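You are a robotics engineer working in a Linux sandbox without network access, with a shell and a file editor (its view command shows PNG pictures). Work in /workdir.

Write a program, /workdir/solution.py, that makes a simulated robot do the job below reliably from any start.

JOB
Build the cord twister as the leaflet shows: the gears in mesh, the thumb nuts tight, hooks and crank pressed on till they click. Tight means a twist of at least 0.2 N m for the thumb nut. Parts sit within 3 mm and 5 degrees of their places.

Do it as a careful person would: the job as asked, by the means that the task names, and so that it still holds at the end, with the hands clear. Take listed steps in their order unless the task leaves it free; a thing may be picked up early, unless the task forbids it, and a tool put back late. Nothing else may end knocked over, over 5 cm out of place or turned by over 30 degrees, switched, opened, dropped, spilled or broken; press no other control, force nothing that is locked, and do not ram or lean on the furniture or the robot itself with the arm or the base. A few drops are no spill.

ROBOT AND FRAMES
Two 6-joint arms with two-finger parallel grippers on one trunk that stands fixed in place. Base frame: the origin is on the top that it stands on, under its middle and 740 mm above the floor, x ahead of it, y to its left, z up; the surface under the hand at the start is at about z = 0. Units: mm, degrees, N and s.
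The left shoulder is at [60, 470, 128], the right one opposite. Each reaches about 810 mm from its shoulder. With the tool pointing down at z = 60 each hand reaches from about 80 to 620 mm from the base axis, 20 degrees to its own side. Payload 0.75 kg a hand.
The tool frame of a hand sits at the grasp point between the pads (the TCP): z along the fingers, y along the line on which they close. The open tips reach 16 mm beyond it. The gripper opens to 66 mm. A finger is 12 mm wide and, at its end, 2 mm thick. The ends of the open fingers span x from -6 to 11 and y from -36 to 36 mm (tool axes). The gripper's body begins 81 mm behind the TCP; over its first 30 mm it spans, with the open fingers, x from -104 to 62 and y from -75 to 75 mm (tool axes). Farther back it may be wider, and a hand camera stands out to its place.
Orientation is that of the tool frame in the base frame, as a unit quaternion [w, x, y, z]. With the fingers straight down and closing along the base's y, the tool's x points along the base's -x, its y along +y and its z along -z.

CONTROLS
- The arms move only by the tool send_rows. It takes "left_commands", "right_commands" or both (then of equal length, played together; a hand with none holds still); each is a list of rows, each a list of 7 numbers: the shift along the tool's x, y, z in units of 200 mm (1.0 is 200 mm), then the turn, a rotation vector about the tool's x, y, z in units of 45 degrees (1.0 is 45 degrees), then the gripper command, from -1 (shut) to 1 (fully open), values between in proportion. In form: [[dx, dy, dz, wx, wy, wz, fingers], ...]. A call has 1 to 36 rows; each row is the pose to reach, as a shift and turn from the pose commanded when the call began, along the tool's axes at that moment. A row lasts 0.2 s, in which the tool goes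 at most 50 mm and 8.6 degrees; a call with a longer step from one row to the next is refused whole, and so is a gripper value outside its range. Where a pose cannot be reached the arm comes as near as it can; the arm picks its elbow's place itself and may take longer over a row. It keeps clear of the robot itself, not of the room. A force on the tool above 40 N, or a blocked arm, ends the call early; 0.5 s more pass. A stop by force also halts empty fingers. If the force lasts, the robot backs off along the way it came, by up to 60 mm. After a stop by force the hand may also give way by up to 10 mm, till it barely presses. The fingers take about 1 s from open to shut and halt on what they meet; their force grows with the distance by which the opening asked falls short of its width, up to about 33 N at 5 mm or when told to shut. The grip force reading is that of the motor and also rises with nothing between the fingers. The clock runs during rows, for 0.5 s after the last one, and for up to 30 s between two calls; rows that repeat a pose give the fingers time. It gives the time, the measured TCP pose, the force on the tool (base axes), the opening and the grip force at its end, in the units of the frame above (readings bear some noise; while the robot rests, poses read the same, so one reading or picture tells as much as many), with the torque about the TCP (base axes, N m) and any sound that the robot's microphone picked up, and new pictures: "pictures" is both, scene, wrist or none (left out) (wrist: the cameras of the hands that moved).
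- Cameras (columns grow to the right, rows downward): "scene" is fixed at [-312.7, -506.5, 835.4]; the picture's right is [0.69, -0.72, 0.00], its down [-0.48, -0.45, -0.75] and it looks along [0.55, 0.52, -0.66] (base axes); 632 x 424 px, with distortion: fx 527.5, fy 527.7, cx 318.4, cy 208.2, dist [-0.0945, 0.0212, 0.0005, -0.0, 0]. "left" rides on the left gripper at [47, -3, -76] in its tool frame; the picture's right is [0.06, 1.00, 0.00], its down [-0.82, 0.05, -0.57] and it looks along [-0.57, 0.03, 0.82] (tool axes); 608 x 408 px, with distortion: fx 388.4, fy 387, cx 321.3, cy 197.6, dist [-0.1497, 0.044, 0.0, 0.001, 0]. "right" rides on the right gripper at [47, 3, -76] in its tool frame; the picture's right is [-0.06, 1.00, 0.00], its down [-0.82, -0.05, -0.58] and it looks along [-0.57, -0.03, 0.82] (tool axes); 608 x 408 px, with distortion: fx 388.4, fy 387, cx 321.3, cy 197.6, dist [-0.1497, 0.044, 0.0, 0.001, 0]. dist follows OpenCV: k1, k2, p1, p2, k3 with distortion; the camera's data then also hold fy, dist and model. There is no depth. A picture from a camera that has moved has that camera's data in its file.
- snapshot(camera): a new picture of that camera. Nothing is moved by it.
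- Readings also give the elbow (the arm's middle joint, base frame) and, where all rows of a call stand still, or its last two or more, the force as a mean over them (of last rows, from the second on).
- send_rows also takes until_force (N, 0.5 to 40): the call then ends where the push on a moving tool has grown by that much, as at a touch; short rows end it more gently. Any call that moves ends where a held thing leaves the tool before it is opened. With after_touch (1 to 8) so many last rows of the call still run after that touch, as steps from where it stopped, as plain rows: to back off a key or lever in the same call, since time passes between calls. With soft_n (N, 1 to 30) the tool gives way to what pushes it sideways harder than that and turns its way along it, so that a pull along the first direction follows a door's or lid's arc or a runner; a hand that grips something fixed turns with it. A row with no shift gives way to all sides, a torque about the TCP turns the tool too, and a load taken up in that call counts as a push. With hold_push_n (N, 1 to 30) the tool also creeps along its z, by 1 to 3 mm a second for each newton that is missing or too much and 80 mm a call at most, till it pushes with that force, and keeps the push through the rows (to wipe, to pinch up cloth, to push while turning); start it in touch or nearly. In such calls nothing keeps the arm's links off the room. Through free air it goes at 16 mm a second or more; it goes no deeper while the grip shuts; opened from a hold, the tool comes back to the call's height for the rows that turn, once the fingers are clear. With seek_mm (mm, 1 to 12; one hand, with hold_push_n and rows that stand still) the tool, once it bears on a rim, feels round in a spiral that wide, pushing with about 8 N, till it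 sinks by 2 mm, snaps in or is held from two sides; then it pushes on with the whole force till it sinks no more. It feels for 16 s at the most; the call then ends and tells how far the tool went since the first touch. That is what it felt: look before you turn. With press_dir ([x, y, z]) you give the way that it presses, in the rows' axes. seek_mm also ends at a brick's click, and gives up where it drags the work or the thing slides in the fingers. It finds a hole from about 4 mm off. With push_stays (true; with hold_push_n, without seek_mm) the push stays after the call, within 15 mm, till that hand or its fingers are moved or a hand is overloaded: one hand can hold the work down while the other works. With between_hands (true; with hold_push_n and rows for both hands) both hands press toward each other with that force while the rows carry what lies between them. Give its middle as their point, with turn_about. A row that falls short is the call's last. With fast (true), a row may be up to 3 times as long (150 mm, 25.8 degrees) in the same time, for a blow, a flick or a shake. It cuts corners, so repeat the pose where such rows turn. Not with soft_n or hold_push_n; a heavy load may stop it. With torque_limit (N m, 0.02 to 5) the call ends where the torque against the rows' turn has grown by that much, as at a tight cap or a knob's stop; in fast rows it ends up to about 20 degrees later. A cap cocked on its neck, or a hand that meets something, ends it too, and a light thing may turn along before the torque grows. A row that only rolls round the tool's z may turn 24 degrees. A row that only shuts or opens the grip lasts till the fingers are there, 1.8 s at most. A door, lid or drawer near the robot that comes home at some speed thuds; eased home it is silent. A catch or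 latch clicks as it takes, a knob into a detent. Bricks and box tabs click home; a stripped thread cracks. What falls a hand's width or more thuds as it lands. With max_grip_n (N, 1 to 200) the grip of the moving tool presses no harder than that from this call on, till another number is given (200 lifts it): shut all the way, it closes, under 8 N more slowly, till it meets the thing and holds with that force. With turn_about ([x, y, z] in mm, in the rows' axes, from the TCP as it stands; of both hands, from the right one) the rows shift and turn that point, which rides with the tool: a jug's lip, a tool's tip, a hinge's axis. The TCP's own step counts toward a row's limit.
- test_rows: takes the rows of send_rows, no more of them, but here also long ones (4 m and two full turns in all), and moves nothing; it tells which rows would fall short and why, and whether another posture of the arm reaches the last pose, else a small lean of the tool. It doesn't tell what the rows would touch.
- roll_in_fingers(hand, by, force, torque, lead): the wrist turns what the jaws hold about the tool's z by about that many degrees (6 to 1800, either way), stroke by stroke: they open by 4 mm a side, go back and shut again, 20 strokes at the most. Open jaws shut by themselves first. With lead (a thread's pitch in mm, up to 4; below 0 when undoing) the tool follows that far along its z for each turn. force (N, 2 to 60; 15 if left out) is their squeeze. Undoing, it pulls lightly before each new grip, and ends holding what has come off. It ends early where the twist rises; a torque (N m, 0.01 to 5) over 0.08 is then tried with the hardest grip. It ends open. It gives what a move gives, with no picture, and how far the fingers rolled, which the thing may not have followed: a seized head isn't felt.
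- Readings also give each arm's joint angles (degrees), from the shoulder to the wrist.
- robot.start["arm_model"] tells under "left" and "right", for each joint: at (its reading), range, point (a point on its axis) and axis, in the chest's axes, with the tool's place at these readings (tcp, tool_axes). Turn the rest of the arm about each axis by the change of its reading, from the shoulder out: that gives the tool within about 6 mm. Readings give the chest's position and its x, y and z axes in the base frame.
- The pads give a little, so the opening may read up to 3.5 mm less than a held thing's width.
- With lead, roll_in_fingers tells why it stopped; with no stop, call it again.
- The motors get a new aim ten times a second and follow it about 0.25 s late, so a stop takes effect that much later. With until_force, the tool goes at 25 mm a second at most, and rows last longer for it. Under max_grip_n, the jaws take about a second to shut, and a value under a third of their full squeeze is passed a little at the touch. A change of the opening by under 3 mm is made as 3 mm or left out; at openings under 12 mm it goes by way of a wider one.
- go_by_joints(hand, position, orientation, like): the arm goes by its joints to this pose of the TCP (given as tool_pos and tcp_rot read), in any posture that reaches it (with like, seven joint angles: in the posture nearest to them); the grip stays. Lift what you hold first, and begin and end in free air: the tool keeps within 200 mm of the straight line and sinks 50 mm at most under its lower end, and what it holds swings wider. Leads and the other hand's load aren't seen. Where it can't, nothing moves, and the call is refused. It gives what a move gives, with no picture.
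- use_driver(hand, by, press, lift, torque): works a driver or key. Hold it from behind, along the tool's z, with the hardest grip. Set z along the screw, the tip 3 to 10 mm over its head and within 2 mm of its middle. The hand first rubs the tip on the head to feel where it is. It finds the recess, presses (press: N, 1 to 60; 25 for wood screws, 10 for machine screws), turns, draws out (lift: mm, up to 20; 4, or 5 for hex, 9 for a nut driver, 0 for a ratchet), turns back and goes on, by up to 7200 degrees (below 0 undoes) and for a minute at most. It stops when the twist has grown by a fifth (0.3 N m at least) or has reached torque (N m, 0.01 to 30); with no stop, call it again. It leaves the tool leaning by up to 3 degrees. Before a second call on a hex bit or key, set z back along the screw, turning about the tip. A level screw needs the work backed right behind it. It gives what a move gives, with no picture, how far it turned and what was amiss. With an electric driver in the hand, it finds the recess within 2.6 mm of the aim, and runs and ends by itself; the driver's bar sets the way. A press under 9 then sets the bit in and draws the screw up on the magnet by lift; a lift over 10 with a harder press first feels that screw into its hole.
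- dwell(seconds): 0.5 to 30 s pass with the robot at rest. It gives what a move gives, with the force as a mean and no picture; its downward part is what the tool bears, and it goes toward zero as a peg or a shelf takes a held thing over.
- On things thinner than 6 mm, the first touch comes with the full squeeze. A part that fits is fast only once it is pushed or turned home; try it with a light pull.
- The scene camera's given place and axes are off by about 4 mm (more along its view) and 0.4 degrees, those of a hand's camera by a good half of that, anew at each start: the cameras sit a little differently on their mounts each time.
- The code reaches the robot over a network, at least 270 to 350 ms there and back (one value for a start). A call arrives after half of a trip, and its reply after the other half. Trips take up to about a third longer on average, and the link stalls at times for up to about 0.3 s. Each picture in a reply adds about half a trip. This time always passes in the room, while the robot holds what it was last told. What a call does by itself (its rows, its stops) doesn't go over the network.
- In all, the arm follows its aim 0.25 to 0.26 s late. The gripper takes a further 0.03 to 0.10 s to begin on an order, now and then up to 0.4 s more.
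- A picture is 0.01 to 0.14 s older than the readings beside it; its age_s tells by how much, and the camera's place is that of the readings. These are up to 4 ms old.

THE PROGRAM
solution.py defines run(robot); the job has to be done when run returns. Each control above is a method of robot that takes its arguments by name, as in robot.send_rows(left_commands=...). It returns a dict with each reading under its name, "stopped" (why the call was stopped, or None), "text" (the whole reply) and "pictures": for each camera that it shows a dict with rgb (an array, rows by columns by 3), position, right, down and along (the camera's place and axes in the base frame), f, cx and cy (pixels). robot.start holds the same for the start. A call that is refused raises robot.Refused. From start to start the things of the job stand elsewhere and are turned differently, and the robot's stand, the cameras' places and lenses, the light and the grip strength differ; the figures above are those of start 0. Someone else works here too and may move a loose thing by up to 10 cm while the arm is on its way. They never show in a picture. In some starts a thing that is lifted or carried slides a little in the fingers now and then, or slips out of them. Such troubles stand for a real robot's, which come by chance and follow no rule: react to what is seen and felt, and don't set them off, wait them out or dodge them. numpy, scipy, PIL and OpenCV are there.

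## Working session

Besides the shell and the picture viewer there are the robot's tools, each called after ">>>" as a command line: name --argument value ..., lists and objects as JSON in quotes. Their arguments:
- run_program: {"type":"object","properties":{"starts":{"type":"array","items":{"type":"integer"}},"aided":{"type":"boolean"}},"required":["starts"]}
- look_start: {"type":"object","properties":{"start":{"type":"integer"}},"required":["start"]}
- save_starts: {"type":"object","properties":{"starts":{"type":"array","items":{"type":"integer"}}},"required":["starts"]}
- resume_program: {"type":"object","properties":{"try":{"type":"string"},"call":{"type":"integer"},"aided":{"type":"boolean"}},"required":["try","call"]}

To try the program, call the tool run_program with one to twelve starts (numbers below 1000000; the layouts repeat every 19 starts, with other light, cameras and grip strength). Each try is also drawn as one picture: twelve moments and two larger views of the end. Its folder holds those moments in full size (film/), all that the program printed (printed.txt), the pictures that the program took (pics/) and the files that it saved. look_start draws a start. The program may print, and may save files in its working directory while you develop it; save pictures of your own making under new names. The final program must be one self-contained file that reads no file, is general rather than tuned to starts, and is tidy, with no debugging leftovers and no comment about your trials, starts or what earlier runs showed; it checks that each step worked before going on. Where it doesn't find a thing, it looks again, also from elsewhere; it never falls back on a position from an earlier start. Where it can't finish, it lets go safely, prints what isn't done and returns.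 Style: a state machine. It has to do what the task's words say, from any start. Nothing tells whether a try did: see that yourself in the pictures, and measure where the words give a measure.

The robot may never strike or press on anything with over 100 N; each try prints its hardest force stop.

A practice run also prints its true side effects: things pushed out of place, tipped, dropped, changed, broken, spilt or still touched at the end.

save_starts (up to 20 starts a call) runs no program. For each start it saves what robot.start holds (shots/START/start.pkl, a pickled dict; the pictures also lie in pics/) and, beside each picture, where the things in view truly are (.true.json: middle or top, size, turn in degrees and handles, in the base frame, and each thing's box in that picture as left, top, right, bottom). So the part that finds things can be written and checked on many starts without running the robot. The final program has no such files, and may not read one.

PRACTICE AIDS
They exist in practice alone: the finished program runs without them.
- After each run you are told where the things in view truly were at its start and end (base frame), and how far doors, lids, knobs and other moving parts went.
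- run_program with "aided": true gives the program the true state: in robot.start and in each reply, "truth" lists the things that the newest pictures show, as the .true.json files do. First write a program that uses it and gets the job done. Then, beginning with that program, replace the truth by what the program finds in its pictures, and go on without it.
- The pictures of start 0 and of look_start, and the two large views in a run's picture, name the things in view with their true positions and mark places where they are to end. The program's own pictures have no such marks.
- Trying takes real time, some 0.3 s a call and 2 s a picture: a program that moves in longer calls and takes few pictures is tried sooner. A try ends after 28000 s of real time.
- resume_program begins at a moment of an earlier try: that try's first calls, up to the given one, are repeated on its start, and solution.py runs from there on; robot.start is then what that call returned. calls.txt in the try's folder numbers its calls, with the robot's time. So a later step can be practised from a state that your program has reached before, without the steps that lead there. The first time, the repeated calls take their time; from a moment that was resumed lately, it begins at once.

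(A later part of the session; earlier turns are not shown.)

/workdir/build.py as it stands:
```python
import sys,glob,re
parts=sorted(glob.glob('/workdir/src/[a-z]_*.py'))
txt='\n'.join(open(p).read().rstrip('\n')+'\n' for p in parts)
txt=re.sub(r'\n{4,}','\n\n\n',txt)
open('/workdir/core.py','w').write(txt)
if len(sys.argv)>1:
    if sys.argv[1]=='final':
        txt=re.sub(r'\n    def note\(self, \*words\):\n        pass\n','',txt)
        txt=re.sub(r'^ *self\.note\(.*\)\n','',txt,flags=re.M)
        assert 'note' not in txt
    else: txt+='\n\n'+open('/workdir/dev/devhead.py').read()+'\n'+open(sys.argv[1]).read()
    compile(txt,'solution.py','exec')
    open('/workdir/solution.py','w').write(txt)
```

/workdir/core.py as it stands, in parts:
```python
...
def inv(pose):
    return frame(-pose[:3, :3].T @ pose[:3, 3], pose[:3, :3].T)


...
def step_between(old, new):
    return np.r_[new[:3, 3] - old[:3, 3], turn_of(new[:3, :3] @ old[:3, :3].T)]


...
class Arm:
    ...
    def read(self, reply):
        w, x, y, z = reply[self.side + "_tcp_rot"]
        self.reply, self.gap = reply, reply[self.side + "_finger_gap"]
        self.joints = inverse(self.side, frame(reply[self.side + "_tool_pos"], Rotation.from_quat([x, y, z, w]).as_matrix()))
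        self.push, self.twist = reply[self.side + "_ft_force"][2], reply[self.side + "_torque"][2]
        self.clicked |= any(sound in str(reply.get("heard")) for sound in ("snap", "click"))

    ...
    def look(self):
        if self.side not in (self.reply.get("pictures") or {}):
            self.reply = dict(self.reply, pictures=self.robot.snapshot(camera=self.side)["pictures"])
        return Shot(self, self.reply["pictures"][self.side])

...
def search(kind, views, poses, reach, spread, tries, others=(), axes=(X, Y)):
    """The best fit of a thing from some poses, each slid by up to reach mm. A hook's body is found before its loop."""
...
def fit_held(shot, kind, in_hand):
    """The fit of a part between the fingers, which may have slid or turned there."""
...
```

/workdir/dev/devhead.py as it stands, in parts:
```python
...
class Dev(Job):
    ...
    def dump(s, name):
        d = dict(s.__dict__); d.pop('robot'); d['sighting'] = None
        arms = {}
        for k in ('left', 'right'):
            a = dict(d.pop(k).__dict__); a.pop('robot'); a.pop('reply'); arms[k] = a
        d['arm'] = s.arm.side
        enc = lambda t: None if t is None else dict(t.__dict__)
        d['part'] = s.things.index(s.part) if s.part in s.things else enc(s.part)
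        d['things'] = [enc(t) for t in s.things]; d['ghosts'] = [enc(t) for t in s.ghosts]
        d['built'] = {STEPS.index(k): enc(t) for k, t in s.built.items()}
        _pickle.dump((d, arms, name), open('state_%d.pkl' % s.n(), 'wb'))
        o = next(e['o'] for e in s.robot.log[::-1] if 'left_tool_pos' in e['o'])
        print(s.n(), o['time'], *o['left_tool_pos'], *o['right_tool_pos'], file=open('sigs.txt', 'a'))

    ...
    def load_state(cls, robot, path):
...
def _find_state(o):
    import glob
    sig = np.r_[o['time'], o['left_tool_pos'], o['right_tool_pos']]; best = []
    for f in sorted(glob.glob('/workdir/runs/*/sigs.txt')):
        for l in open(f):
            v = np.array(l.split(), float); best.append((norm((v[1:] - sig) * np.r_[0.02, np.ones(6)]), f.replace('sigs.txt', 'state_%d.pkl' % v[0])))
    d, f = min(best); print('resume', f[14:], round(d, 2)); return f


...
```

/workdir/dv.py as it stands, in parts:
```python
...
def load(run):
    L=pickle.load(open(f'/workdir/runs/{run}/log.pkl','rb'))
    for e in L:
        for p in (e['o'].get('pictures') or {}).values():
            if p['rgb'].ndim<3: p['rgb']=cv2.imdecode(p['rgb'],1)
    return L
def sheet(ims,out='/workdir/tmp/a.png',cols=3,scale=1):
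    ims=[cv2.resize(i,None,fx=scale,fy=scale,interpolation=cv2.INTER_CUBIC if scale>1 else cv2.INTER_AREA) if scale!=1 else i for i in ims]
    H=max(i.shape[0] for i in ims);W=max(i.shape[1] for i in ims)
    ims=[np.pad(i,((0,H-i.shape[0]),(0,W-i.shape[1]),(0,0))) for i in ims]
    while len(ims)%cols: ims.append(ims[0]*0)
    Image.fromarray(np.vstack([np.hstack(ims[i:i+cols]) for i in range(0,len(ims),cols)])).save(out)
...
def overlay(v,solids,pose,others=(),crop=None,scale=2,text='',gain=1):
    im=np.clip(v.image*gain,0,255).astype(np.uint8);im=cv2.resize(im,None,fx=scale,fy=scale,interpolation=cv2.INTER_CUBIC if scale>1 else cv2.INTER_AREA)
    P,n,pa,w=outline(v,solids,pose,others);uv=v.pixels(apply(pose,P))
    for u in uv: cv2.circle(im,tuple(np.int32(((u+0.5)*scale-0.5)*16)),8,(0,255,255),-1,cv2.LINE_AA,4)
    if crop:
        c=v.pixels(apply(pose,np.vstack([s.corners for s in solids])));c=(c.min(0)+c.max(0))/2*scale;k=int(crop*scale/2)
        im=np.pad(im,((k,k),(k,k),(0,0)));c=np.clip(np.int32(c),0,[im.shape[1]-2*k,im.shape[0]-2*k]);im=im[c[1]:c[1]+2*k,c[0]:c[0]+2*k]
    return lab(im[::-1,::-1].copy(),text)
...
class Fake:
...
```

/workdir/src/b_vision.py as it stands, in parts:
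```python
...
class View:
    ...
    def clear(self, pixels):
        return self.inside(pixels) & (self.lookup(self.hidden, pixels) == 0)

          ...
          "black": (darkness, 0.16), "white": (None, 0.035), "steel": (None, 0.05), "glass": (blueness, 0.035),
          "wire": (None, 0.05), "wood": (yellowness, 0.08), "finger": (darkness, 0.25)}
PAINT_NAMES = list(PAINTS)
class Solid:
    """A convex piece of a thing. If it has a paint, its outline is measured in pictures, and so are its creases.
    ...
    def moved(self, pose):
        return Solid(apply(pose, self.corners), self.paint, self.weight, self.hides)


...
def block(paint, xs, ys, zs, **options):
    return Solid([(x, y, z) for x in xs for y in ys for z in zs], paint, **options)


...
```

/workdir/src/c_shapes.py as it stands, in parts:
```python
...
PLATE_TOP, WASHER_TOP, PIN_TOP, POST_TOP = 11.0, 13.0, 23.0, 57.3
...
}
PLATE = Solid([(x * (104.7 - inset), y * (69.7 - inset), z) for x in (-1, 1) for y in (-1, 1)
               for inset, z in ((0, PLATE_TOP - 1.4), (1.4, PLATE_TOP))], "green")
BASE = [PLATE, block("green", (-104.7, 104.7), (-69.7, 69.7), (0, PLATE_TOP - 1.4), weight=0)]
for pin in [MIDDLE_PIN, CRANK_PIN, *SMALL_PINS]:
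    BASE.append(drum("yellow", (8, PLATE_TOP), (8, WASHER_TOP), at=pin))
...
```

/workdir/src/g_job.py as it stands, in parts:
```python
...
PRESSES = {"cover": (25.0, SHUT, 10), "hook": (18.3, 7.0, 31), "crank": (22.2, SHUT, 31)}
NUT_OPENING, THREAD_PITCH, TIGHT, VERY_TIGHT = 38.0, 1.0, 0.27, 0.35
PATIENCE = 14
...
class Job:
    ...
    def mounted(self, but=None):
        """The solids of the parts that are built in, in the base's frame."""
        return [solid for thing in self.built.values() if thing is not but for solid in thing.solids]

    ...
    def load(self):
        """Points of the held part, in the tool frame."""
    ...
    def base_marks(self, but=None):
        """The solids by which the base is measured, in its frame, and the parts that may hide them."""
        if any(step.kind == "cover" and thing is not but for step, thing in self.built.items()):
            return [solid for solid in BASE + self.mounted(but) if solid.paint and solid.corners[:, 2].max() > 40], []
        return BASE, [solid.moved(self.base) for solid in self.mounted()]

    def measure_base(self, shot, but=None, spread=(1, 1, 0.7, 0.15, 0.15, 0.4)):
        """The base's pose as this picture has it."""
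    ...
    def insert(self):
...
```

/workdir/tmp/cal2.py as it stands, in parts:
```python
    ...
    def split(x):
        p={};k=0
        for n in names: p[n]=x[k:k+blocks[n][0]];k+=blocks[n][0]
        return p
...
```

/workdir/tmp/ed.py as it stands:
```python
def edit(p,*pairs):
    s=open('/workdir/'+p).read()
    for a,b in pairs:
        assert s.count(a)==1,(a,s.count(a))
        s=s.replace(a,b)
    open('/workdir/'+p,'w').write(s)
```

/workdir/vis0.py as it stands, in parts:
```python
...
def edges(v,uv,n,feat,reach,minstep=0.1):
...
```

>>> run_program --starts '[23,26,27,28,30,32,33,34,35,37]' --aided true

```text
start 23: the program ran to its end; ended at 700 s after 258 calls; force stops 0; side effects: tw cover is still touched; picture: runs/033_start23/film.png
truly, at the start (base frame, mm): twister base middle [335.0, 126.0, 29.0], turned -90.0 degrees; middle gear middle [229.0, 328.0, 11.0], turned -178.0 degrees; crank gear middle [473.0, 423.0, 21.0], turned 99.0 degrees; small gear middle [247.0, 473.0, 21.0], turned -166.0 degrees; spacer sleeve middle [370.0, 272.0, 13.0], turned -10.0 degrees; small gear middle [323.0, 510.0, 21.0], turned -133.0 degrees; spacer sleeve middle [295.0, 400.0, 13.0], turned -7.0 degrees; small gear middle [141.0, 133.0, 21.0], turned 128.0 degrees; spacer sleeve middle [162.0, 198.0, 13.0], turned 58.0 degrees; cover plate middle [139.0, -72.0, 13.0], turned 87.0 degrees; thumb nut middle [221.0, 99.0, 7.0], turned -115.0 degrees; cord hook middle [299.0, -53.0, 8.0], turned -120.0 degrees; thumb nut middle [131.0, 245.0, 7.0], turned -135.0 degrees; cord hook middle [523.0, -109.0, 8.0], turned 158.0 degrees; thumb nut middle [83.0, 327.0, 7.0], turned 164.0 degrees; cord hook middle [306.0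, -104.0, 8.0], turned -176.0 degrees
truly, at the end (base frame, mm): twister base middle [335.0, 126.0, 29.0], turned -90.0 degrees; middle gear middle [334.0, 101.0, 24.0], turned -179.0 degrees; crank gear middle [334.0, 162.0, 34.0], turned 22.0 degrees; small gear middle [335.0, 56.0, 34.0], turned 134.0 degrees; spacer sleeve middle [387.0, 68.0, 24.0], turned -24.0 degrees; small gear middle [374.0, 124.0, 34.0], turned 163.0 degrees; spacer sleeve middle [335.0, 214.0, 24.0], turned -32.0 degrees; small gear middle [295.0, 124.0, 34.0], turned 163.0 degrees; spacer sleeve middle [283.0, 68.0, 24.0], turned 72.0 degrees; cover plate middle [333.0, 132.0, 96.0], turned -90.0 degrees; thumb nut middle [221.0, 99.0, 7.0], turned -115.0 degrees; cord hook middle [299.0, -53.0, 8.0], turned -120.0 degrees; thumb nut middle [131.0, 245.0, 7.0], turned -135.0 degrees; cord hook middle [523.0, -109.0, 8.0], turned 158.0 degrees; thumb nut middle [83.0, 327.0, 7.0], turned 164.0 degrees; cord hook middle [306.0, -104.0, 8.0], turned -176.0 degrees
Step 9, carry: the base is not where it was
Step 9, carry: the base is not where it was
Step 9, carry: the base is not where it was
Step 9, carry: the base is not where it was
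Step 9, carry: the base is not where it was
done 8 of 13 calls 259 cpu 44

start 26: the program ran to its end; ended at 787 s after 271 calls; force stops 0; side effects: tw cover is still touched; picture: runs/033_start26/film.png
truly, at the start (base frame, mm): twister base middle [311.0, 89.0, 29.0], turned -88.0 degrees; middle gear middle [285.0, 470.0, 11.0], turned 167.0 degrees; crank gear middle [162.0, 295.0, 21.0], turned -104.0 degrees; small gear middle [575.0, 339.0, 21.0], turned 120.0 degrees; spacer sleeve middle [259.0, 306.0, 13.0], turned 169.0 degrees; small gear middle [379.0, 305.0, 21.0], turned -110.0 degrees; spacer sleeve middle [476.0, 279.0, 13.0], turned -72.0 degrees; small gear middle [383.0, 245.0, 21.0], turned 166.0 degrees; spacer sleeve middle [467.0, 186.0, 13.0], turned 129.0 degrees; cover plate middle [193.0, -159.0, 13.0], turned 143.0 degrees; thumb nut middle [91.0, 200.0, 7.0], turned 84.0 degrees; cord hook middle [437.0, 97.0, 8.0], turned -54.0 degrees; thumb nut middle [310.0, 283.0, 7.0], turned -179.0 degrees; cord hook middle [503.0, -235.0, 8.0], turned 153.0 degrees; thumb nut middle [198.0, 13.0, 7.0], turned -123.0 degrees; cord hook middle [340.0, -286.0, 8.0], turned 159.0 degrees
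truly, at the end (base frame, mm): twister base middle [311.0, 89.0, 29.0], turned -88.0 degrees; middle gear middle [311.0, 65.0, 24.0], turned 105.0 degrees; crank gear middle [310.0, 124.0, 34.0], turned -94.0 degrees; small gear middle [272.0, 86.0, 34.0], turned -72.0 degrees; spacer sleeve middle [309.0, 177.0, 24.0], turned 162.0 degrees; small gear middle [313.0, 19.0, 34.0], turned -156.0 degrees; spacer sleeve middle [365.0, 33.0, 24.0], turned 99.0 degrees; small gear middle [350.0, 88.0, 34.0], turned 138.0 degrees; spacer sleeve middle [261.0, 30.0, 24.0], turned -111.0 degrees; cover plate middle [309.0, 100.0, 92.0], turned -89.0 degrees; thumb nut middle [91.0, 200.0, 7.0], turned 84.0 degrees; cord hook middle [437.0, 97.0, 8.0], turned -54.0 degrees; thumb nut middle [310.0, 283.0, 7.0], turned -179.0 degrees; cord hook middle [503.0, -235.0, 8.0], turned 153.0 degrees; thumb nut middle [198.0, 13.0, 7.0], turned -123.0 degrees; cord hook middle [340.0, -286.0, 8.0], turned 159.0 degrees
Step 8, locate: the sleeve is not where it was
Step 8, locate: the sleeve is not where it was
Step 9, carry: the base is not where it was
Step 9, carry: the base is not where it was
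Step 9, carry: the base is not where it was
Step 9, carry: the base is not where it was
Step 9, carry: the base is not where it was
done 8 of 13 calls 272 cpu 47

start 27: the program ran to its end; ended at 745 s after 260 calls; force stops 0; side effects: tw cover is still touched; picture: runs/033_start27/film.png
truly, at the start (base frame, mm): twister base middle [291.0, 143.0, 29.0], turned -87.0 degrees; middle gear middle [433.0, 100.0, 11.0], turned 91.0 degrees; crank gear middle [562.0, 411.0, 21.0], turned -55.0 degrees; small gear middle [281.0, 391.0, 21.0], turned 58.0 degrees; spacer sleeve middle [127.0, 365.0, 13.0], turned 129.0 degrees; small gear middle [410.0, 431.0, 21.0], turned 123.0 degrees; spacer sleeve middle [462.0, 341.0, 13.0], turned 159.0 degrees; small gear middle [214.0, 489.0, 21.0], turned 162.0 degrees; spacer sleeve middle [214.0, 337.0, 13.0], turned 53.0 degrees; cover plate middle [272.0, -121.0, 13.0], turned -83.0 degrees; thumb nut middle [67.0, 155.0, 7.0], turned 68.0 degrees; cord hook middle [416.0, 209.0, 8.0], turned -4.0 degrees; thumb nut middle [120.0, 114.0, 7.0], turned 123.0 degrees; cord hook middle [151.0, -10.0, 8.0], turned 90.0 degrees; thumb nut middle [175.0, 277.0, 7.0], turned 4.0 degrees; cord hook middle [76.0, -28.0, 8.0], turned 165.0 degrees
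truly, at the end (base frame, mm): twister base middle [291.0, 143.0, 29.0], turned -87.0 degrees; middle gear middle [293.0, 118.0, 24.0], turned 108.0 degrees; crank gear middle [289.0, 178.0, 34.0], turned -109.0 degrees; small gear middle [295.0, 73.0, 34.0], turned 18.0 degrees; spacer sleeve middle [347.0, 89.0, 24.0], turned 146.0 degrees; small gear middle [252.0, 138.0, 34.0], turned -72.0 degrees; spacer sleeve middle [243.0, 82.0, 24.0], turned 51.0 degrees; small gear middle [331.0, 143.0, 34.0], turned 168.0 degrees; spacer sleeve middle [286.0, 230.0, 24.0], turned 38.0 degrees; cover plate middle [293.0, 150.0, 96.0], turned -87.0 degrees; thumb nut middle [67.0, 155.0, 7.0], turned 68.0 degrees; cord hook middle [416.0, 209.0, 8.0], turned -4.0 degrees; thumb nut middle [120.0, 114.0, 7.0], turned 123.0 degrees; thumb nut middle [175.0, 277.0, 7.0], turned 4.0 degrees; hand crank middle [445.0, -142.0, 11.0], turned -150.0 degrees; white bracelet middle [308.0, -400.0, 9.0], turned -2.0 degrees
Step 5, locate: the small gear is not where it was
Step 5, carry: the base is not where it was
Step 7, grasp: the left arm fell short
Step 9, carry: the base is not where it was
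Step 9, carry: the base is not where it was
Step 9, carry: the base is not where it was
Step 9, carry: the base is not where it was
Step 9, carry: the base is not where it was
done 8 of 13 calls 261 cpu 48

start 28: the program ran to its end; ended at 681 s after 251 calls; force stops 0; side effects: tw cover is still touched; picture: runs/033_start28/film.png
truly, at the start (base frame, mm): twister base middle [297.0, 154.0, 29.0], turned -94.0 degrees; middle gear middle [434.0, 238.0, 11.0], turned 160.0 degrees; crank gear middle [77.0, 273.0, 21.0], turned -20.0 degrees; small gear middle [252.0, 378.0, 21.0], turned 152.0 degrees; spacer sleeve middle [326.0, 510.0, 13.0], turned 5.0 degrees; small gear middle [229.0, 456.0, 21.0], turned 10.0 degrees; spacer sleeve middle [336.0, 432.0, 13.0], turned 150.0 degrees; small gear middle [158.0, 279.0, 21.0], turned -170.0 degrees; spacer sleeve middle [291.0, 443.0, 13.0], turned 126.0 degrees; cover plate middle [261.0, -126.0, 13.0], turned -89.0 degrees; thumb nut middle [363.0, 351.0, 7.0], turned 88.0 degrees; cord hook middle [428.0, -192.0, 8.0], turned -127.0 degrees; thumb nut middle [102.0, -15.0, 7.0], turned -64.0 degrees; cord hook middle [421.0, -54.0, 16.0], turned -69.0 degrees; thumb nut middle [175.0, 81.0, 7.0], turned -57.0 degrees; cord hook middle [124.0, 116.0, 8.0], turned 24.0 degrees
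truly, at the end (base frame, mm): twister base middle [297.0, 154.0, 29.0], turned -94.0 degrees; middle gear middle [295.0, 129.0, 24.0], turned -170.0 degrees; crank gear middle [300.0, 190.0, 34.0], turned 4.0 degrees; small gear middle [292.0, 84.0, 34.0], turned 131.0 degrees; spacer sleeve middle [241.0, 100.0, 24.0], turned -81.0 degrees; small gear middle [258.0, 155.0, 34.0], turned -49.0 degrees; spacer sleeve middle [344.0, 92.0, 24.0], turned 107.0 degrees; small gear middle [336.0, 149.0, 34.0], turned -169.0 degrees; spacer sleeve middle [304.0, 242.0, 24.0], turned 86.0 degrees; cover plate middle [298.0, 161.0, 95.0], turned -94.0 degrees; thumb nut middle [363.0, 351.0, 7.0], turned 88.0 degrees; cord hook middle [428.0, -192.0, 8.0], turned -127.0 degrees; thumb nut middle [102.0, -15.0, 7.0], turned -64.0 degrees; cord hook middle [421.0, -54.0, 16.0], turned -69.0 degrees; thumb nut middle [175.0, 81.0, 7.0], turned -57.0 degrees; cord hook middle [124.0, 116.0, 8.0], turned 24.0 degrees
Step 9, carry: the base is not where it was
Step 9, carry: the base is not where it was
Step 9, carry: the base is not where it was
Step 9, carry: the base is not where it was
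Step 9, carry: the base is not where it was
done 8 of 13 calls 252 cpu 50

start 30: the program ran to its end; ended at 729 s after 269 calls; force stops 0; side effects: tw cover is still touched; picture: runs/033_start30/film.png
truly, at the start (base frame, mm): twister base middle [328.0, 152.0, 29.0], turned -89.0 degrees; middle gear middle [390.0, 491.0, 11.0], turned 131.0 degrees; crank gear middle [346.0, 383.0, 21.0], turned 31.0 degrees; small gear middle [185.0, 314.0, 21.0], turned 52.0 degrees; spacer sleeve middle [269.0, 392.0, 13.0], turned -127.0 degrees; small gear middle [103.0, 126.0, 21.0], turned -45.0 degrees; spacer sleeve middle [250.0, 537.0, 13.0], turned 45.0 degrees; small gear middle [448.0, 264.0, 21.0], turned -133.0 degrees; spacer sleeve middle [236.0, 335.0, 13.0], turned 46.0 degrees; cover plate middle [174.0, -183.0, 13.0], turned 167.0 degrees; thumb nut middle [434.0, 33.0, 7.0], turned 93.0 degrees; cord hook middle [178.0, 107.0, 8.0], turned -98.0 degrees; thumb nut middle [461.0, 90.0, 7.0], turned -50.0 degrees; cord hook middle [431.0, -152.0, 16.0], turned 130.0 degrees; thumb nut middle [66.0, 186.0, 7.0], turned 178.0 degrees; cord hook middle [524.0, -213.0, 8.0], turned 89.0 degrees
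truly, at the end (base frame, mm): twister base middle [328.0, 152.0, 29.0], turned -89.0 degrees; middle gear middle [329.0, 126.0, 24.0], turned 76.0 degrees; crank gear middle [328.0, 187.0, 34.0], turned -6.0 degrees; small gear middle [330.0, 82.0, 34.0], turned 47.0 degrees; spacer sleeve middle [382.0, 96.0, 24.0], turned -158.0 degrees; small gear middle [289.0, 149.0, 34.0], turned -15.0 degrees; spacer sleeve middle [278.0, 93.0, 24.0], turned -47.0 degrees; small gear middle [368.0, 150.0, 34.0], turned -103.0 degrees; spacer sleeve middle [326.0, 240.0, 24.0], turned 49.0 degrees; cover plate middle [329.0, 158.0, 95.0], turned -89.0 degrees; thumb nut middle [434.0, 33.0, 7.0], turned 93.0 degrees; cord hook middle [178.0, 107.0, 8.0], turned -98.0 degrees; thumb nut middle [461.0, 90.0, 7.0], turned -50.0 degrees; cord hook middle [431.0, -152.0, 16.0], turned 130.0 degrees; thumb nut middle [66.0, 186.0, 7.0], turned 178.0 degrees; cord hook middle [524.0, -213.0, 8.0], turned 89.0 degrees
Step 3, locate: the small gear is not where it was
Step 3, locate: the small gear is not where it was
Step 9, carry: the base is not where it was
Step 9, carry: the base is not where it was
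Step 9, carry: the base is not where it was
Step 9, carry: the base is not where it was
Step 9, carry: the base is not where it was
done 8 of 13 calls 270 cpu 48

start 32: the program ran to its end; ended at 731 s after 277 calls; force stops 0; side effects: tw cover is still touched; picture: runs/033_start32/film.png
truly, at the start (base frame, mm): twister base middle [325.0, 143.0, 29.0], turned -90.0 degrees; middle gear middle [75.0, 327.0, 11.0], turned 20.0 degrees; crank gear middle [121.0, 160.0, 21.0], turned -1.0 degrees; small gear middle [274.0, 421.0, 21.0], turned -152.0 degrees; spacer sleeve middle [212.0, 105.0, 13.0], turned -8.0 degrees; small gear middle [243.0, 538.0, 21.0], turned 153.0 degrees; spacer sleeve middle [283.0, 341.0, 13.0], turned 121.0 degrees; small gear middle [163.0, 298.0, 21.0], turned 67.0 degrees; spacer sleeve middle [353.0, 345.0, 13.0], turned 14.0 degrees; cover plate middle [196.0, -162.0, 13.0], turned -15.0 degrees; thumb nut middle [445.0, 73.0, 7.0], turned 67.0 degrees; cord hook middle [66.0, 72.0, 8.0], turned 30.0 degrees; thumb nut middle [250.0, -13.0, 7.0], turned 168.0 degrees; cord hook middle [470.0, 9.0, 8.0], turned -87.0 degrees; thumb nut middle [434.0, 123.0, 7.0], turned -19.0 degrees; cord hook middle [191.0, 29.0, 8.0], turned -81.0 degrees
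truly, at the end (base frame, mm): twister base middle [325.0, 143.0, 29.0], turned -90.0 degrees; middle gear middle [325.0, 118.0, 24.0], turned 56.0 degrees; crank gear middle [325.0, 178.0, 34.0], turned 40.0 degrees; small gear middle [325.0, 73.0, 34.0], turned 147.0 degrees; spacer sleeve middle [274.0, 84.0, 24.0], turned 7.0 degrees; small gear middle [286.0, 140.0, 34.0], turned -36.0 degrees; small gear middle [365.0, 141.0, 34.0], turned 113.0 degrees; spacer sleeve middle [377.0, 85.0, 24.0], turned -17.0 degrees; cover plate middle [322.0, 151.0, 93.0], turned -90.0 degrees; thumb nut middle [445.0, 73.0, 7.0], turned 67.0 degrees; cord hook middle [66.0, 72.0, 8.0], turned 30.0 degrees; thumb nut middle [250.0, -13.0, 7.0], turned 168.0 degrees; cord hook middle [470.0, 9.0, 8.0], turned -87.0 degrees; thumb nut middle [434.0, 123.0, 7.0], turned -19.0 degrees; cord hook middle [191.0, 29.0, 8.0], turned -81.0 degrees; hand crank middle [410.0, -152.0, 14.0], turned 123.0 degrees
Step 4, locate: the small gear is not where it was
Step 5, carry: the base is not where it was
Step 9, carry: the base is not where it was
Step 9, carry: the base is not where it was
Step 9, carry: the base is not where it was
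Step 9, carry: the base is not where it was
Step 9, carry: the base is not where it was
done 8 of 13 calls 278 cpu 53

start 33: the program ran to its end; ended at 739 s after 251 calls; force stops 0; side effects: tw cover is still touched; tw cover does not stay where it was left; picture: runs/033_start33/film.png
truly, at the start (base frame, mm): twister base middle [360.0, 130.0, 29.0], turned 163.0 degrees; middle gear middle [202.0, 496.0, 11.0], turned -113.0 degrees; crank gear middle [418.0, 508.0, 21.0], turned 39.0 degrees; small gear middle [358.0, 290.0, 21.0], turned 133.0 degrees; spacer sleeve middle [69.0, 219.0, 13.0], turned -9.0 degrees; small gear middle [417.0, 378.0, 21.0], turned 135.0 degrees; spacer sleeve middle [428.0, 319.0, 13.0], turned 134.0 degrees; small gear middle [314.0, 486.0, 21.0], turned -137.0 degrees; spacer sleeve middle [365.0, 356.0, 13.0], turned 162.0 degrees; cover plate middle [220.0, -187.0, 13.0], turned -12.0 degrees; thumb nut middle [174.0, 113.0, 7.0], turned -180.0 degrees; cord hook middle [424.0, 289.0, 8.0], turned 92.0 degrees; thumb nut middle [238.0, -3.0, 7.0], turned 119.0 degrees; cord hook middle [105.0, 24.0, 8.0], turned -31.0 degrees; thumb nut middle [297.0, -66.0, 7.0], turned 48.0 degrees; cord hook middle [438.0, -85.0, 8.0], turned 75.0 degrees
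truly, at the end (base frame, mm): twister base middle [360.0, 130.0, 29.0], turned 163.0 degrees; middle gear middle [336.0, 137.0, 24.0], turned 178.0 degrees; crank gear middle [394.0, 120.0, 34.0], turned -23.0 degrees; small gear middle [293.0, 150.0, 34.0], turned 149.0 degrees; spacer sleeve middle [319.0, 196.0, 24.0], turned 35.0 degrees; small gear middle [347.0, 93.0, 34.0], turned 89.0 degrees; spacer sleeve middle [290.0, 97.0, 24.0], turned 143.0 degrees; small gear middle [369.0, 168.0, 34.0], turned 179.0 degrees; spacer sleeve middle [445.0, 105.0, 24.0], turned 10.0 degrees; cover plate middle [366.0, 128.0, 92.0], turned 163.0 degrees; thumb nut middle [174.0, 113.0, 7.0], turned -180.0 degrees; cord hook middle [424.0, 289.0, 8.0], turned 92.0 degrees; thumb nut middle [238.0, -3.0, 7.0], turned 119.0 degrees; cord hook middle [105.0, 24.0, 8.0], turned -31.0 degrees; thumb nut middle [297.0, -66.0, 7.0], turned 48.0 degrees; cord hook middle [438.0, -85.0, 8.0], turned 75.0 degrees
Step 9, carry: the base is not where it was
Step 9, carry: the base is not where it was
Step 9, carry: the base is not where it was
Step 9, carry: the base is not where it was
Step 9, carry: the base is not where it was
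done 8 of 13 calls 252 cpu 46

start 34: the program ran to its end; ended at 944 s after 287 calls; force stops 0; side effects: none; picture: runs/033_start34/film.png
truly, at the start (base frame, mm): twister base middle [277.0, 145.0, 29.0], turned -87.0 degrees; middle gear middle [282.0, 337.0, 11.0], turned -75.0 degrees; crank gear middle [346.0, 531.0, 21.0], turned -33.0 degrees; small gear middle [405.0, 359.0, 21.0], turned 30.0 degrees; spacer sleeve middle [93.0, 167.0, 13.0], turned -60.0 degrees; small gear middle [293.0, 418.0, 21.0], turned -74.0 degrees; spacer sleeve middle [386.0, 240.0, 13.0], turned 87.0 degrees; small gear middle [435.0, 192.0, 21.0], turned 31.0 degrees; cover plate middle [196.0, -136.0, 13.0], turned -107.0 degrees; thumb nut middle [214.0, 515.0, 7.0], turned -121.0 degrees; cord hook middle [456.0, -95.0, 8.0], turned 120.0 degrees; thumb nut middle [172.0, 299.0, 7.0], turned -97.0 degrees; cord hook middle [383.0, -214.0, 8.0], turned 96.0 degrees; thumb nut middle [124.0, 116.0, 7.0], turned -137.0 degrees; cord hook middle [456.0, 102.0, 8.0], turned 74.0 degrees; hand crank middle [522.0, -160.0, 9.0], turned -22.0 degrees
truly, at the end (base frame, mm): twister base middle [277.0, 145.0, 29.0], turned -87.0 degrees; middle gear middle [278.0, 120.0, 24.0], turned -103.0 degrees; crank gear middle [275.0, 180.0, 34.0], turned -93.0 degrees; small gear middle [316.0, 145.0, 34.0], turned -75.0 degrees; spacer sleeve middle [332.0, 90.0, 24.0], turned -28.0 degrees; small gear middle [280.0, 75.0, 34.0], turned -129.0 degrees; spacer sleeve middle [272.0, 233.0, 24.0], turned 74.0 degrees; small gear middle [238.0, 141.0, 34.0], turned -72.0 degrees; spacer sleeve middle [171.0, 432.0, 13.0], turned -99.0 degrees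; cover plate middle [196.0, -136.0, 13.0], turned -107.0 degrees; thumb nut middle [214.0, 515.0, 7.0], turned -121.0 degrees; cord hook middle [456.0, -95.0, 8.0], turned 120.0 degrees; thumb nut middle [172.0, 299.0, 7.0], turned -97.0 degrees; cord hook middle [383.0, -214.0, 8.0], turned 96.0 degrees; thumb nut middle [124.0, 116.0, 7.0], turned -137.0 degrees; cord hook middle [456.0, 102.0, 8.0], turned 74.0 degrees
Step 8, choose: no sleeve is to be seen
Step 8, locate: the sleeve is not where it was
Step 8, locate: the sleeve is not where it was
Step 8, locate: the sleeve is not where it was
Step 8, choose: no sleeve is to be seen
done 7 of 13 calls 288 cpu 81

start 35: the program ran to its end; ended at 733 s after 274 calls; force stops 0; side effects: tw cover is still touched; tw cover does not stay where it was left; picture: runs/033_start35/film.png
truly, at the start (base frame, mm): twister base middle [315.0, 140.0, 29.0], turned -90.0 degrees; middle gear middle [170.0, 318.0, 11.0], turned 124.0 degrees; crank gear middle [339.0, 296.0, 21.0], turned 4.0 degrees; small gear middle [381.0, 427.0, 21.0], turned 141.0 degrees; spacer sleeve middle [443.0, 136.0, 13.0], turned -40.0 degrees; small gear middle [259.0, 461.0, 21.0], turned 5.0 degrees; spacer sleeve middle [109.0, 209.0, 13.0], turned -33.0 degrees; small gear middle [258.0, 328.0, 21.0], turned 165.0 degrees; spacer sleeve middle [274.0, 543.0, 13.0], turned 83.0 degrees; cover plate middle [176.0, -120.0, 13.0], turned -141.0 degrees; thumb nut middle [458.0, 86.0, 7.0], turned -103.0 degrees; thumb nut middle [123.0, 143.0, 7.0], turned 56.0 degrees; thumb nut middle [202.0, 186.0, 7.0], turned 110.0 degrees; cord hook middle [466.0, 31.0, 8.0], turned 174.0 degrees; yellow bracelet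 middle [413.0, -405.0, 9.0], turned 7.0 degrees; white bracelet middle [308.0, -400.0, 9.0], turned -2.0 degrees
truly, at the end (base frame, mm): twister base middle [315.0, 140.0, 29.0], turned -90.0 degrees; middle gear middle [315.0, 115.0, 24.0], turned 105.0 degrees; crank gear middle [315.0, 176.0, 34.0], turned -5.0 degrees; small gear middle [276.0, 138.0, 34.0], turned 108.0 degrees; spacer sleeve middle [263.0, 82.0, 24.0], turned -7.0 degrees; small gear middle [354.0, 138.0, 34.0], turned -45.0 degrees; spacer sleeve middle [314.0, 228.0, 24.0], turned -4.0 degrees; small gear middle [315.0, 70.0, 34.0], turned 105.0 degrees; spacer sleeve middle [367.0, 82.0, 24.0], turned 7.0 degrees; cover plate middle [315.0, 147.0, 94.0], turned -90.0 degrees; thumb nut middle [458.0, 86.0, 7.0], turned -103.0 degrees; cord hook middle [417.0, -78.0, 16.0], turned -167.0 degrees; thumb nut middle [123.0, 143.0, 7.0], turned 56.0 degrees; cord hook middle [358.0, -172.0, 8.0], turned -7.0 degrees; thumb nut middle [202.0, 186.0, 7.0], turned 110.0 degrees; cord hook middle [466.0, 31.0, 8.0], turned 174.0 degrees
Step 1, grasp: the middle gear is not in the fingers
Step 5, carry: the base is not where it was
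Step 9, carry: the base is not where it was
Step 9, carry: the base is not where it was
Step 9, carry: the base is not where it was
Step 9, carry: the base is not where it was
Step 9, carry: the base is not where it was
done 8 of 13 calls 275 cpu 49

start 37: the program ran to its end; ended at 850 s after 299 calls; force stops 0; side effects: tw cover is still touched; picture: runs/033_start37/film.png
truly, at the start (base frame, mm): twister base middle [354.0, 216.0, 29.0], turned -178.0 degrees; middle gear middle [359.0, 379.0, 11.0], turned -6.0 degrees; crank gear middle [301.0, 612.0, 21.0], turned -71.0 degrees; small gear middle [138.0, 68.0, 21.0], turned -161.0 degrees; spacer sleeve middle [129.0, 210.0, 13.0], turned -33.0 degrees; small gear middle [455.0, 632.0, 21.0], turned -78.0 degrees; spacer sleeve middle [309.0, 474.0, 13.0], turned 42.0 degrees; small gear middle [432.0, 337.0, 21.0], turned 73.0 degrees; spacer sleeve middle [444.0, 464.0, 13.0], turned -151.0 degrees; cover plate middle [265.0, -12.0, 13.0], turned 89.0 degrees; thumb nut middle [510.0, 523.0, 7.0], turned -28.0 degrees; cord hook middle [303.0, 379.0, 8.0], turned 9.0 degrees; thumb nut middle [208.0, 399.0, 7.0], turned 83.0 degrees; cord hook middle [447.0, 44.0, 8.0], turned -167.0 degrees; thumb nut middle [54.0, 151.0, 7.0], turned 96.0 degrees; cord hook middle [488.0, -106.0, 8.0], turned -82.0 degrees
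truly, at the end (base frame, mm): twister base middle [354.0, 216.0, 29.0], turned -178.0 degrees; middle gear middle [330.0, 215.0, 24.0], turned -43.0 degrees; crank gear middle [389.0, 217.0, 34.0], turned -142.0 degrees; small gear middle [353.0, 176.0, 34.0], turned -138.0 degrees; spacer sleeve middle [297.0, 162.0, 24.0], turned -16.0 degrees; small gear middle [350.0, 255.0, 34.0], turned -163.0 degrees; spacer sleeve middle [442.0, 218.0, 24.0], turned -105.0 degrees; small gear middle [284.0, 213.0, 34.0], turned 106.0 degrees; spacer sleeve middle [295.0, 265.0, 24.0], turned 166.0 degrees; cover plate middle [362.0, 215.0, 97.0], turned -179.0 degrees; cord hook middle [303.0, 379.0, 8.0], turned 9.0 degrees; thumb nut middle [208.0, 399.0, 7.0], turned 83.0 degrees; cord hook middle [447.0, 44.0, 8.0], turned -167.0 degrees; thumb nut middle [54.0, 151.0, 7.0], turned 96.0 degrees; cord hook middle [488.0, -106.0, 8.0], turned -82.0 degrees; hand crank middle [426.0, -27.0, 12.0], turned -146.0 degrees
Step 5, locate: the small gear is not where it was
Step 9, choose: no cover is to be seen
Step 9, carry: the base is not where it was
Step 9, carry: the base is not where it was
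Step 9, carry: the base is not where it was
Step 9, carry: the base is not where it was
done 8 of 13 calls 300 cpu 62
```

```bash
cd /workdir; pkill -f "free -m" ; sort -k7 -n tmp/mem.log | head -1; grep -n -A14 "def measure_base" src/g_job.py; grep -n -A12 "def measure_built" src/g_job.py; for s in 23 26 27 28 30 32 33 35 37; do echo "$s: $(grep -A3 'CARRY 8' runs/033_start$s/notes.txt | grep ' base ' | head -2 | cut -c1-90 | tr '\n' '|')"; done; echo; grep -h " base 0" runs/033_*/notes.txt | awk '{print $3}' | sort -n | uniq -c | tr '\n' ' '; for s in 27 32 35; do grep -B4 -A1 "TROUBLE Trouble the base" runs/033_start$s/notes.txt | head -6; done
```

```text
Mem:            3984        3752         143          13         314         232
283:    def measure_base(self, shot, but=None, spread=(1, 1, 0.7, 0.15, 0.15, 0.4)):
284-        """The base's pose as this picture has it."""
285-        marks, others = self.base_marks(but)
286-        if self.in_hand is not None:
287-            others += [solid.moved(shot.tool @ self.in_hand) for solid in SHAPES[self.part.kind]]
288-        fit = Fit([shot], marks, self.base, spread, (10, 6, 3, 2), others)
289-        if fit.support < 0.7 or norm(fit.step[:2]) > 2.5:
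290-            guess = scan([shot], marks, [self.base @ flat((0, 0, 0), angle) for angle in range(-8, 9, 2)], 14, others)[0]
291-            other = Fit([shot], marks, guess, (2, 2, 0.7, 0.15, 0.15, 1), (6, 3, 2), others)
292-            fit = other if other.support > fit.support + 0.03 else fit
293-        self.note("base", shot, fit, others, marks)
294-        self.base_lost = fit.support < 0.55 or fit.count < 30
295-        if self.base_lost:
296-            raise Trouble("the base is not where it was")
297-        return fit.pose
299:    def measure_built(self, shot, base, thing):
300-        """The fit of a part that is built in."""
301-        others = [solid.moved(base) for solid in self.mounted(thing)]
302-        turns = np.arange(4) * 90 / TEETH[thing.kind] if thing.kind in TEETH else (0,)
303-        if thing.kind in ("hook", "crank"):
304-            turns = range(-24, 25, 6)
305-        rises = range(0, 10, 3) if thing is self.built[self.step] else (0,)
306-        poses = [base @ thing.pose @ flat(Z * rise, angle) for angle in turns for rise in rises]
307-        pose = scan([shot], SHAPES[thing.kind], poses, 0.8, others)[0]
308-        fit = Fit([shot], SHAPES[thing.kind], pose, (0.4, 0.4, 3, 1, 1, 4), (4, 3, 2), others)
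309-        self.note("built", shot, fit, thing, base)
310-        return fit
311-
23: 223  base 0.54 n37 [ 0.7  -0.   -0.01  0.02  0.    0.17] n053|223  TROUBLE Trouble the base is not where it was |
26: 238  base 0.16 n26 [ 0.   -0.75 -0.06  0.02  0.   -0.11] n055|238  TROUBLE Trouble the base is not where it was |
27: 227  base 0.47 n34 [ 0.44 -0.08  0.03  0.    0.01  0.12] n060|227  TROUBLE Trouble the base is not where it was |
28: 221  base 0.41 n30 [-2.31 -0.46 -0.1   0.    0.    2.01] n053|221  TROUBLE Trouble the base is not where it was |
30: 237  base 0.37 n45 [ 0.07 -0.39 -0.19  0.02  0.01 -0.22] n055|237  TROUBLE Trouble the base is not where it was |
32: 248  base 0.00 n0 [0. 0. 0. 0. 0. 0.] n056|248  TROUBLE Trouble the base is not where it was |
33: 216  base 0.00 n0 [0. 0. 0. 0. 0. 0.] n056|216  TROUBLE Trouble the base is not where it was |
35: 239  base 0.00 n0 [0. 0. 0. 0. 0. 0.] n057|239  TROUBLE Trouble the base is not where it was |
37: 273  base 0.42 n31 [-0.42 -0.32  0.11  0.   -0.04  0.15] n057|273  TROUBLE Trouble the base is not where it was |

     13 0.00       1 0.11       1 0.16       2 0.17       1 0.19       1 0.22       1 0.23       1 0.24       1 0.26       2 0.27       1 0.28       1 0.29       1 0.31       1 0.33       1 0.34       1 0.35       1 0.36       4 0.37       3 0.41       3 0.42       1 0.43       1 0.47       1 0.54       1 0.74       3 0.75       1 0.76       3 0.77       2 0.78       2 0.79       2 0.80       2 0.82       6 0.83       2 0.84       1 0.85       5 0.86       6 0.87       7 0.88      11 0.89       7 0.90      10 0.91       6 0.92      14 0.93      11 0.94      13 0.95      16 0.96      10 0.97       5 0.98       4 0.99 125  hold 0.86 n137 [-0.1   0.16 -0.94 -0.28 -0.47 -0.24] gap 18.7 n028
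125 CARRY 4 left small gear t=381
126  hold 0.85 n146 [ 0.46 -0.06 -0.94 -0.26 -0.56 -2.49] gap 18.7 n029
126  base 1.00 n28 [ 0.57 -0.27 -0.25 -0.01  0.02  0.05] n030
126  TROUBLE Trouble the base is not where it was 
126 RECOVER 4 left small gear t=388
140  hold 0.81 n134 [-0.33  0.19 -0.38  0.18 -0.61  0.11] gap 19.0 n028
140 CARRY 4 left small gear t=392
141  hold 0.74 n136 [ 0.67 -0.08 -1.25  0.05 -0.59  0.06] gap 19.0 n029
141  base 1.00 n25 [ 0.12 -0.48 -0.19 -0.01  0.03 -0.04] n030
141  TROUBLE Trouble the base is not where it was 
141 RECOVER 4 left small gear t=400
144  hold 0.86 n144 [ 0.11  0.07 -0.42 -0.01 -0.45 -0.28] gap 18.9 n029
144 CARRY 4 left small gear t=395
145  hold 0.75 n131 [ 0.42 -0.05 -0.83  0.36 -0.54  0.07] gap 18.9 n030
145  base 1.00 n26 [ 0.4  -0.18 -0.18  0.03  0.01  0.11] n031
145  TROUBLE Trouble the base is not where it was 
145 RECOVER 4 left small gear t=401
```

```bash
cd /workdir; python3 - <<'E'
from dv import *
ims=[cv2.imread(f'runs/033_start{s}/{n}.jpg')[...,::-1] for s,n in((23,'n053'),(26,'n055'),(28,'n053'),(32,'n056'),(33,'n056'),(27,'n030'))]
sheet(ims,cols=3)
E
grep -h -B1 -A8 "CARRY 8" runs/016_start3/notes.txt runs/017_start3/notes.txt | head -30 | cut -c1-130
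```

```text
(no output)
```

View /workdir/tmp/a.png

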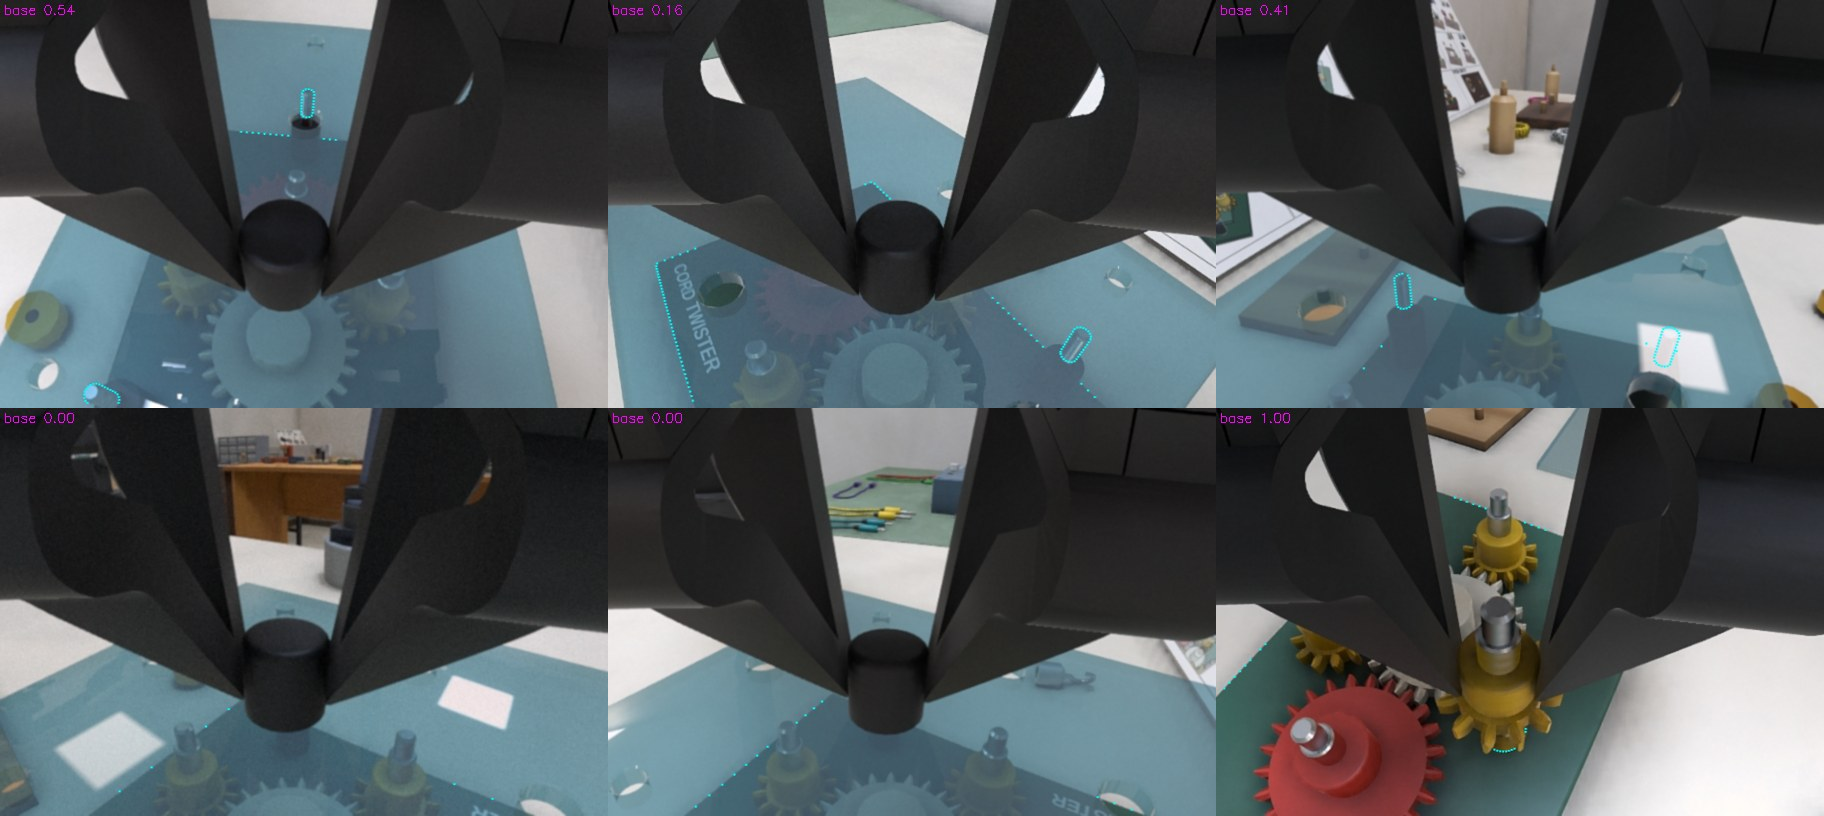

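```bash
cd /workdir; cat > tmp/st.py <<'E'
"""offline access to a dev run's states: job,L = job_at(run, call)"""
import sys;sys.path.insert(0,'/workdir');sys.path.insert(0,'/workdir/tmp')
from dv import *
import re,os
exec(open('/workdir/dev/devhead.py').read())
_L={}
def log(run):
    if run not in _L:
        _L.clear();_L[run]=pickle.load(open(f'/workdir/runs/{run}/log.pkl','rb'))
    return _L[run]
def offset(run): return int(open(f'/workdir/runs/{run}/notes.txt').readline().split()[0])
def reply(run,call):
    o=dict(log(run)[call-offset(run)]['o'])
    if o.get('pictures'): o['pictures']={k:dict(p,rgb=cv2.imdecode(p['rgb'],1)) for k,p in o['pictures'].items()}
    return o
def readings(run,call):
    while 'left_tool_pos' not in log(run)[call-offset(run)]['o']: call-=1
    return reply(run,call)
class Quiet(Dev):
    notes=[]
    def note(s,*w): Quiet.notes.append(w)
def job_at(run,call):
    n=max(k for k in (int(f.split('_')[-1][:-4]) for f in glob.glob(f'/workdir/runs/{run}/state_*.pkl')) if k<=call)
    job,_=Quiet.load_state(Fake(readings(run,n)),f'/workdir/runs/{run}/state_{n}.pkl');return job
def shot_at(job,run,call,side=None):
    arm=getattr(job,side) if side else job.arm;arm.read(dict(readings(run,call),pictures=reply(run,call)['pictures']));return arm.look()
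def lines(run,pat): return [(int(l.split()[0]),l.strip()) for l in open(f'/workdir/runs/{run}/notes.txt') if re.search(pat,l) and l[0].isdigit()]
def truth_at(run,call):
    T={}
    for e in log(run)[:call-offset(run)+1]:
        if e['o'].get('truth'): T=e['o']['truth']
    return T
def runs(pat): return [r[14:] for r in sorted(glob.glob('/workdir/runs/'+pat))]
E
PYTHONPATH=$PYTHONPATH:tmp python3 - <<'E'
from ed import edit
edit('src/c_shapes.py',('''PLATE = Solid([(x * (104.7 - inset), y * (69.7 - inset), z) for x in (-1, 1) for y in (-1, 1)
               for inset, z in ((0, PLATE_TOP - 1.4), (1.4, PLATE_TOP))], "green")
BASE = [PLATE, block("green", (-104.7, 104.7), (-69.7, 69.7), (0, PLATE_TOP - 1.4), weight=0)]
''','''# The plate is made of tiles, since the lens bends long edges.
PLATE_RIM, BASE = np.array([104.7, 69.7, np.inf]), []
for x, y in itertools.product((-105, -52.5, 0, 52.5), (-70, -23.3, 23.3)):
    tile = block("green", (x, x + 52.5), (y, y + 46.7), (0, PLATE_TOP - 1.4), weight=0)
    tile.corners = np.clip(tile.corners, -PLATE_RIM, PLATE_RIM)
    top = np.clip(tile.corners[1::2] + 1.4 * Z, 1.4 - PLATE_RIM, PLATE_RIM - 1.4)
    BASE += [tile, Solid([*tile.corners[1::2], *top], "green")]
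'''))
edit('src/b_vision.py',('''"wire": (None, 0.05), "wood"''','''"wire": (None, 0.05), "dim": (None, 0.04), "wood"'''))
edit('src/g_job.py',('''        return BASE, [solid.moved(self.base) for solid in self.mounted()]
''','''        if self.in_hand is not None and self.part.kind == "cover":
            return [Solid(solid.corners, UNDER_GLASS.get(solid.paint, solid.paint), solid.weight * (solid.corners[:, 2].max() > 22)
                          or solid.weight * (solid.paint == "green")) for solid in BASE + self.mounted()], []
        return BASE, [solid.moved(self.base) for solid in self.mounted()]
'''),('''NUT_OPENING, THREAD''','''UNDER_GLASS = {"green": "dim", "yellow": "wire", "red": "wire", "black": "wire"}
NUT_OPENING, THREAD'''))
E
grep -n "PLATE\b" src/*.py; python3 build.py; cat > tmp/cv.py <<'E'
from st import *
ims=[]
for r in runs('033_*'):
    C=lines(r,'CARRY 8')
    for n,_ in C[:2]:
        j=job_at(r,n);c=[k for k,l in lines(r,' base \d') if k>n][0];s=shot_at(j,r,c);Quiet.notes.clear();t0=time.time()
        j.in_hand=inv(s.tool)@fit_held(s,'cover',j.in_hand).pose
        try: j.measure_base(s)
        except Trouble: pass
        _,s,f,o,m=Quiet.notes[-1];print(r,c,'%.2f n%d'%(f.support,f.count),step_between(j.base,f.pose),'%.1fs'%(time.time()-t0))
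        if n==C[0][0]: ims.append(overlay(s,m,f.pose,o,scale=1,text='%s %.2f'%(r,f.support)))
sheet(ims,cols=3)
E
PYTHONPATH=$PYTHONPATH:.:tmp python3 tmp/cv.py
```

```text
033_start23 223 0.65 n199 [ 0.21  0.45 -0.23  0.07 -0.16 -0.13] 0.3s
033_start23 229 0.70 n223 [ 0.07  0.4  -0.09  0.07 -0.07 -0.12] 0.3s
033_start26 238 0.72 n208 [ 0.01 -0.26 -0.11 -0.12  0.09 -0.07] 0.1s
033_start26 243 0.75 n203 [-0.03 -0.11 -0.22 -0.11  0.13 -0.  ] 0.1s
033_start27 227 0.60 n181 [ 0.84 -0.3  -0.12  0.1   0.01  0.04] 0.3s
033_start27 231 0.60 n177 [ 1.01 -0.33  0.11  0.13 -0.02  0.06] 0.3s
033_start28 221 0.55 n182 [ 0.74 -0.32 -0.19  0.1  -0.03  0.02] 0.3s
033_start28 225 0.53 n180 [ 0.44 -0.46 -0.19  0.12 -0.06 -0.02] 0.3s
033_start30 237 0.60 n237 [ 0.44 -0.55 -0.07 -0.16 -0.01  0.01] 0.2s
033_start30 242 0.59 n237 [ 0.43 -0.63  0.08 -0.12 -0.02 -0.08] 0.3s
033_start32 248 0.74 n213 [-0.47 -0.05 -0.59 -0.08  0.03  0.08] 0.1s
033_start32 252 0.74 n206 [-0.19 -0.05 -0.32 -0.15  0.03  0.03] 0.1s
033_start33 216 0.74 n201 [ 0.19 -0.33  0.15 -0.01  0.13 -0.1 ] 0.1s
033_start33 222 0.70 n193 [ 0.14 -0.29 -0.04 -0.03  0.1  -0.12] 0.1s
033_start35 239 0.82 n211 [ 0.52 -0.16 -0.65  0.02  0.03  0.17] 0.1s
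033_start35 243 0.82 n217 [ 0.17 -0.48 -0.58  0.01  0.04  0.27] 0.1s
033_start37 273 0.72 n212 [-0.23  0.16 -0.07 -0.02 -0.09  0.03] 0.1s
033_start37 277 0.66 n205 [ 0.05  0.23 -0.02 -0.07 -0.15  0.06] 0.2s/workdir/tmp/cv.py:6: SyntaxWarning: invalid escape sequence '\d'
  j=job_at(r,n);c=[k for k,l in lines(r,' base \d') if k>n][0];s=shot_at(j,r,c);Quiet.notes.clear();t0=time.time()
```

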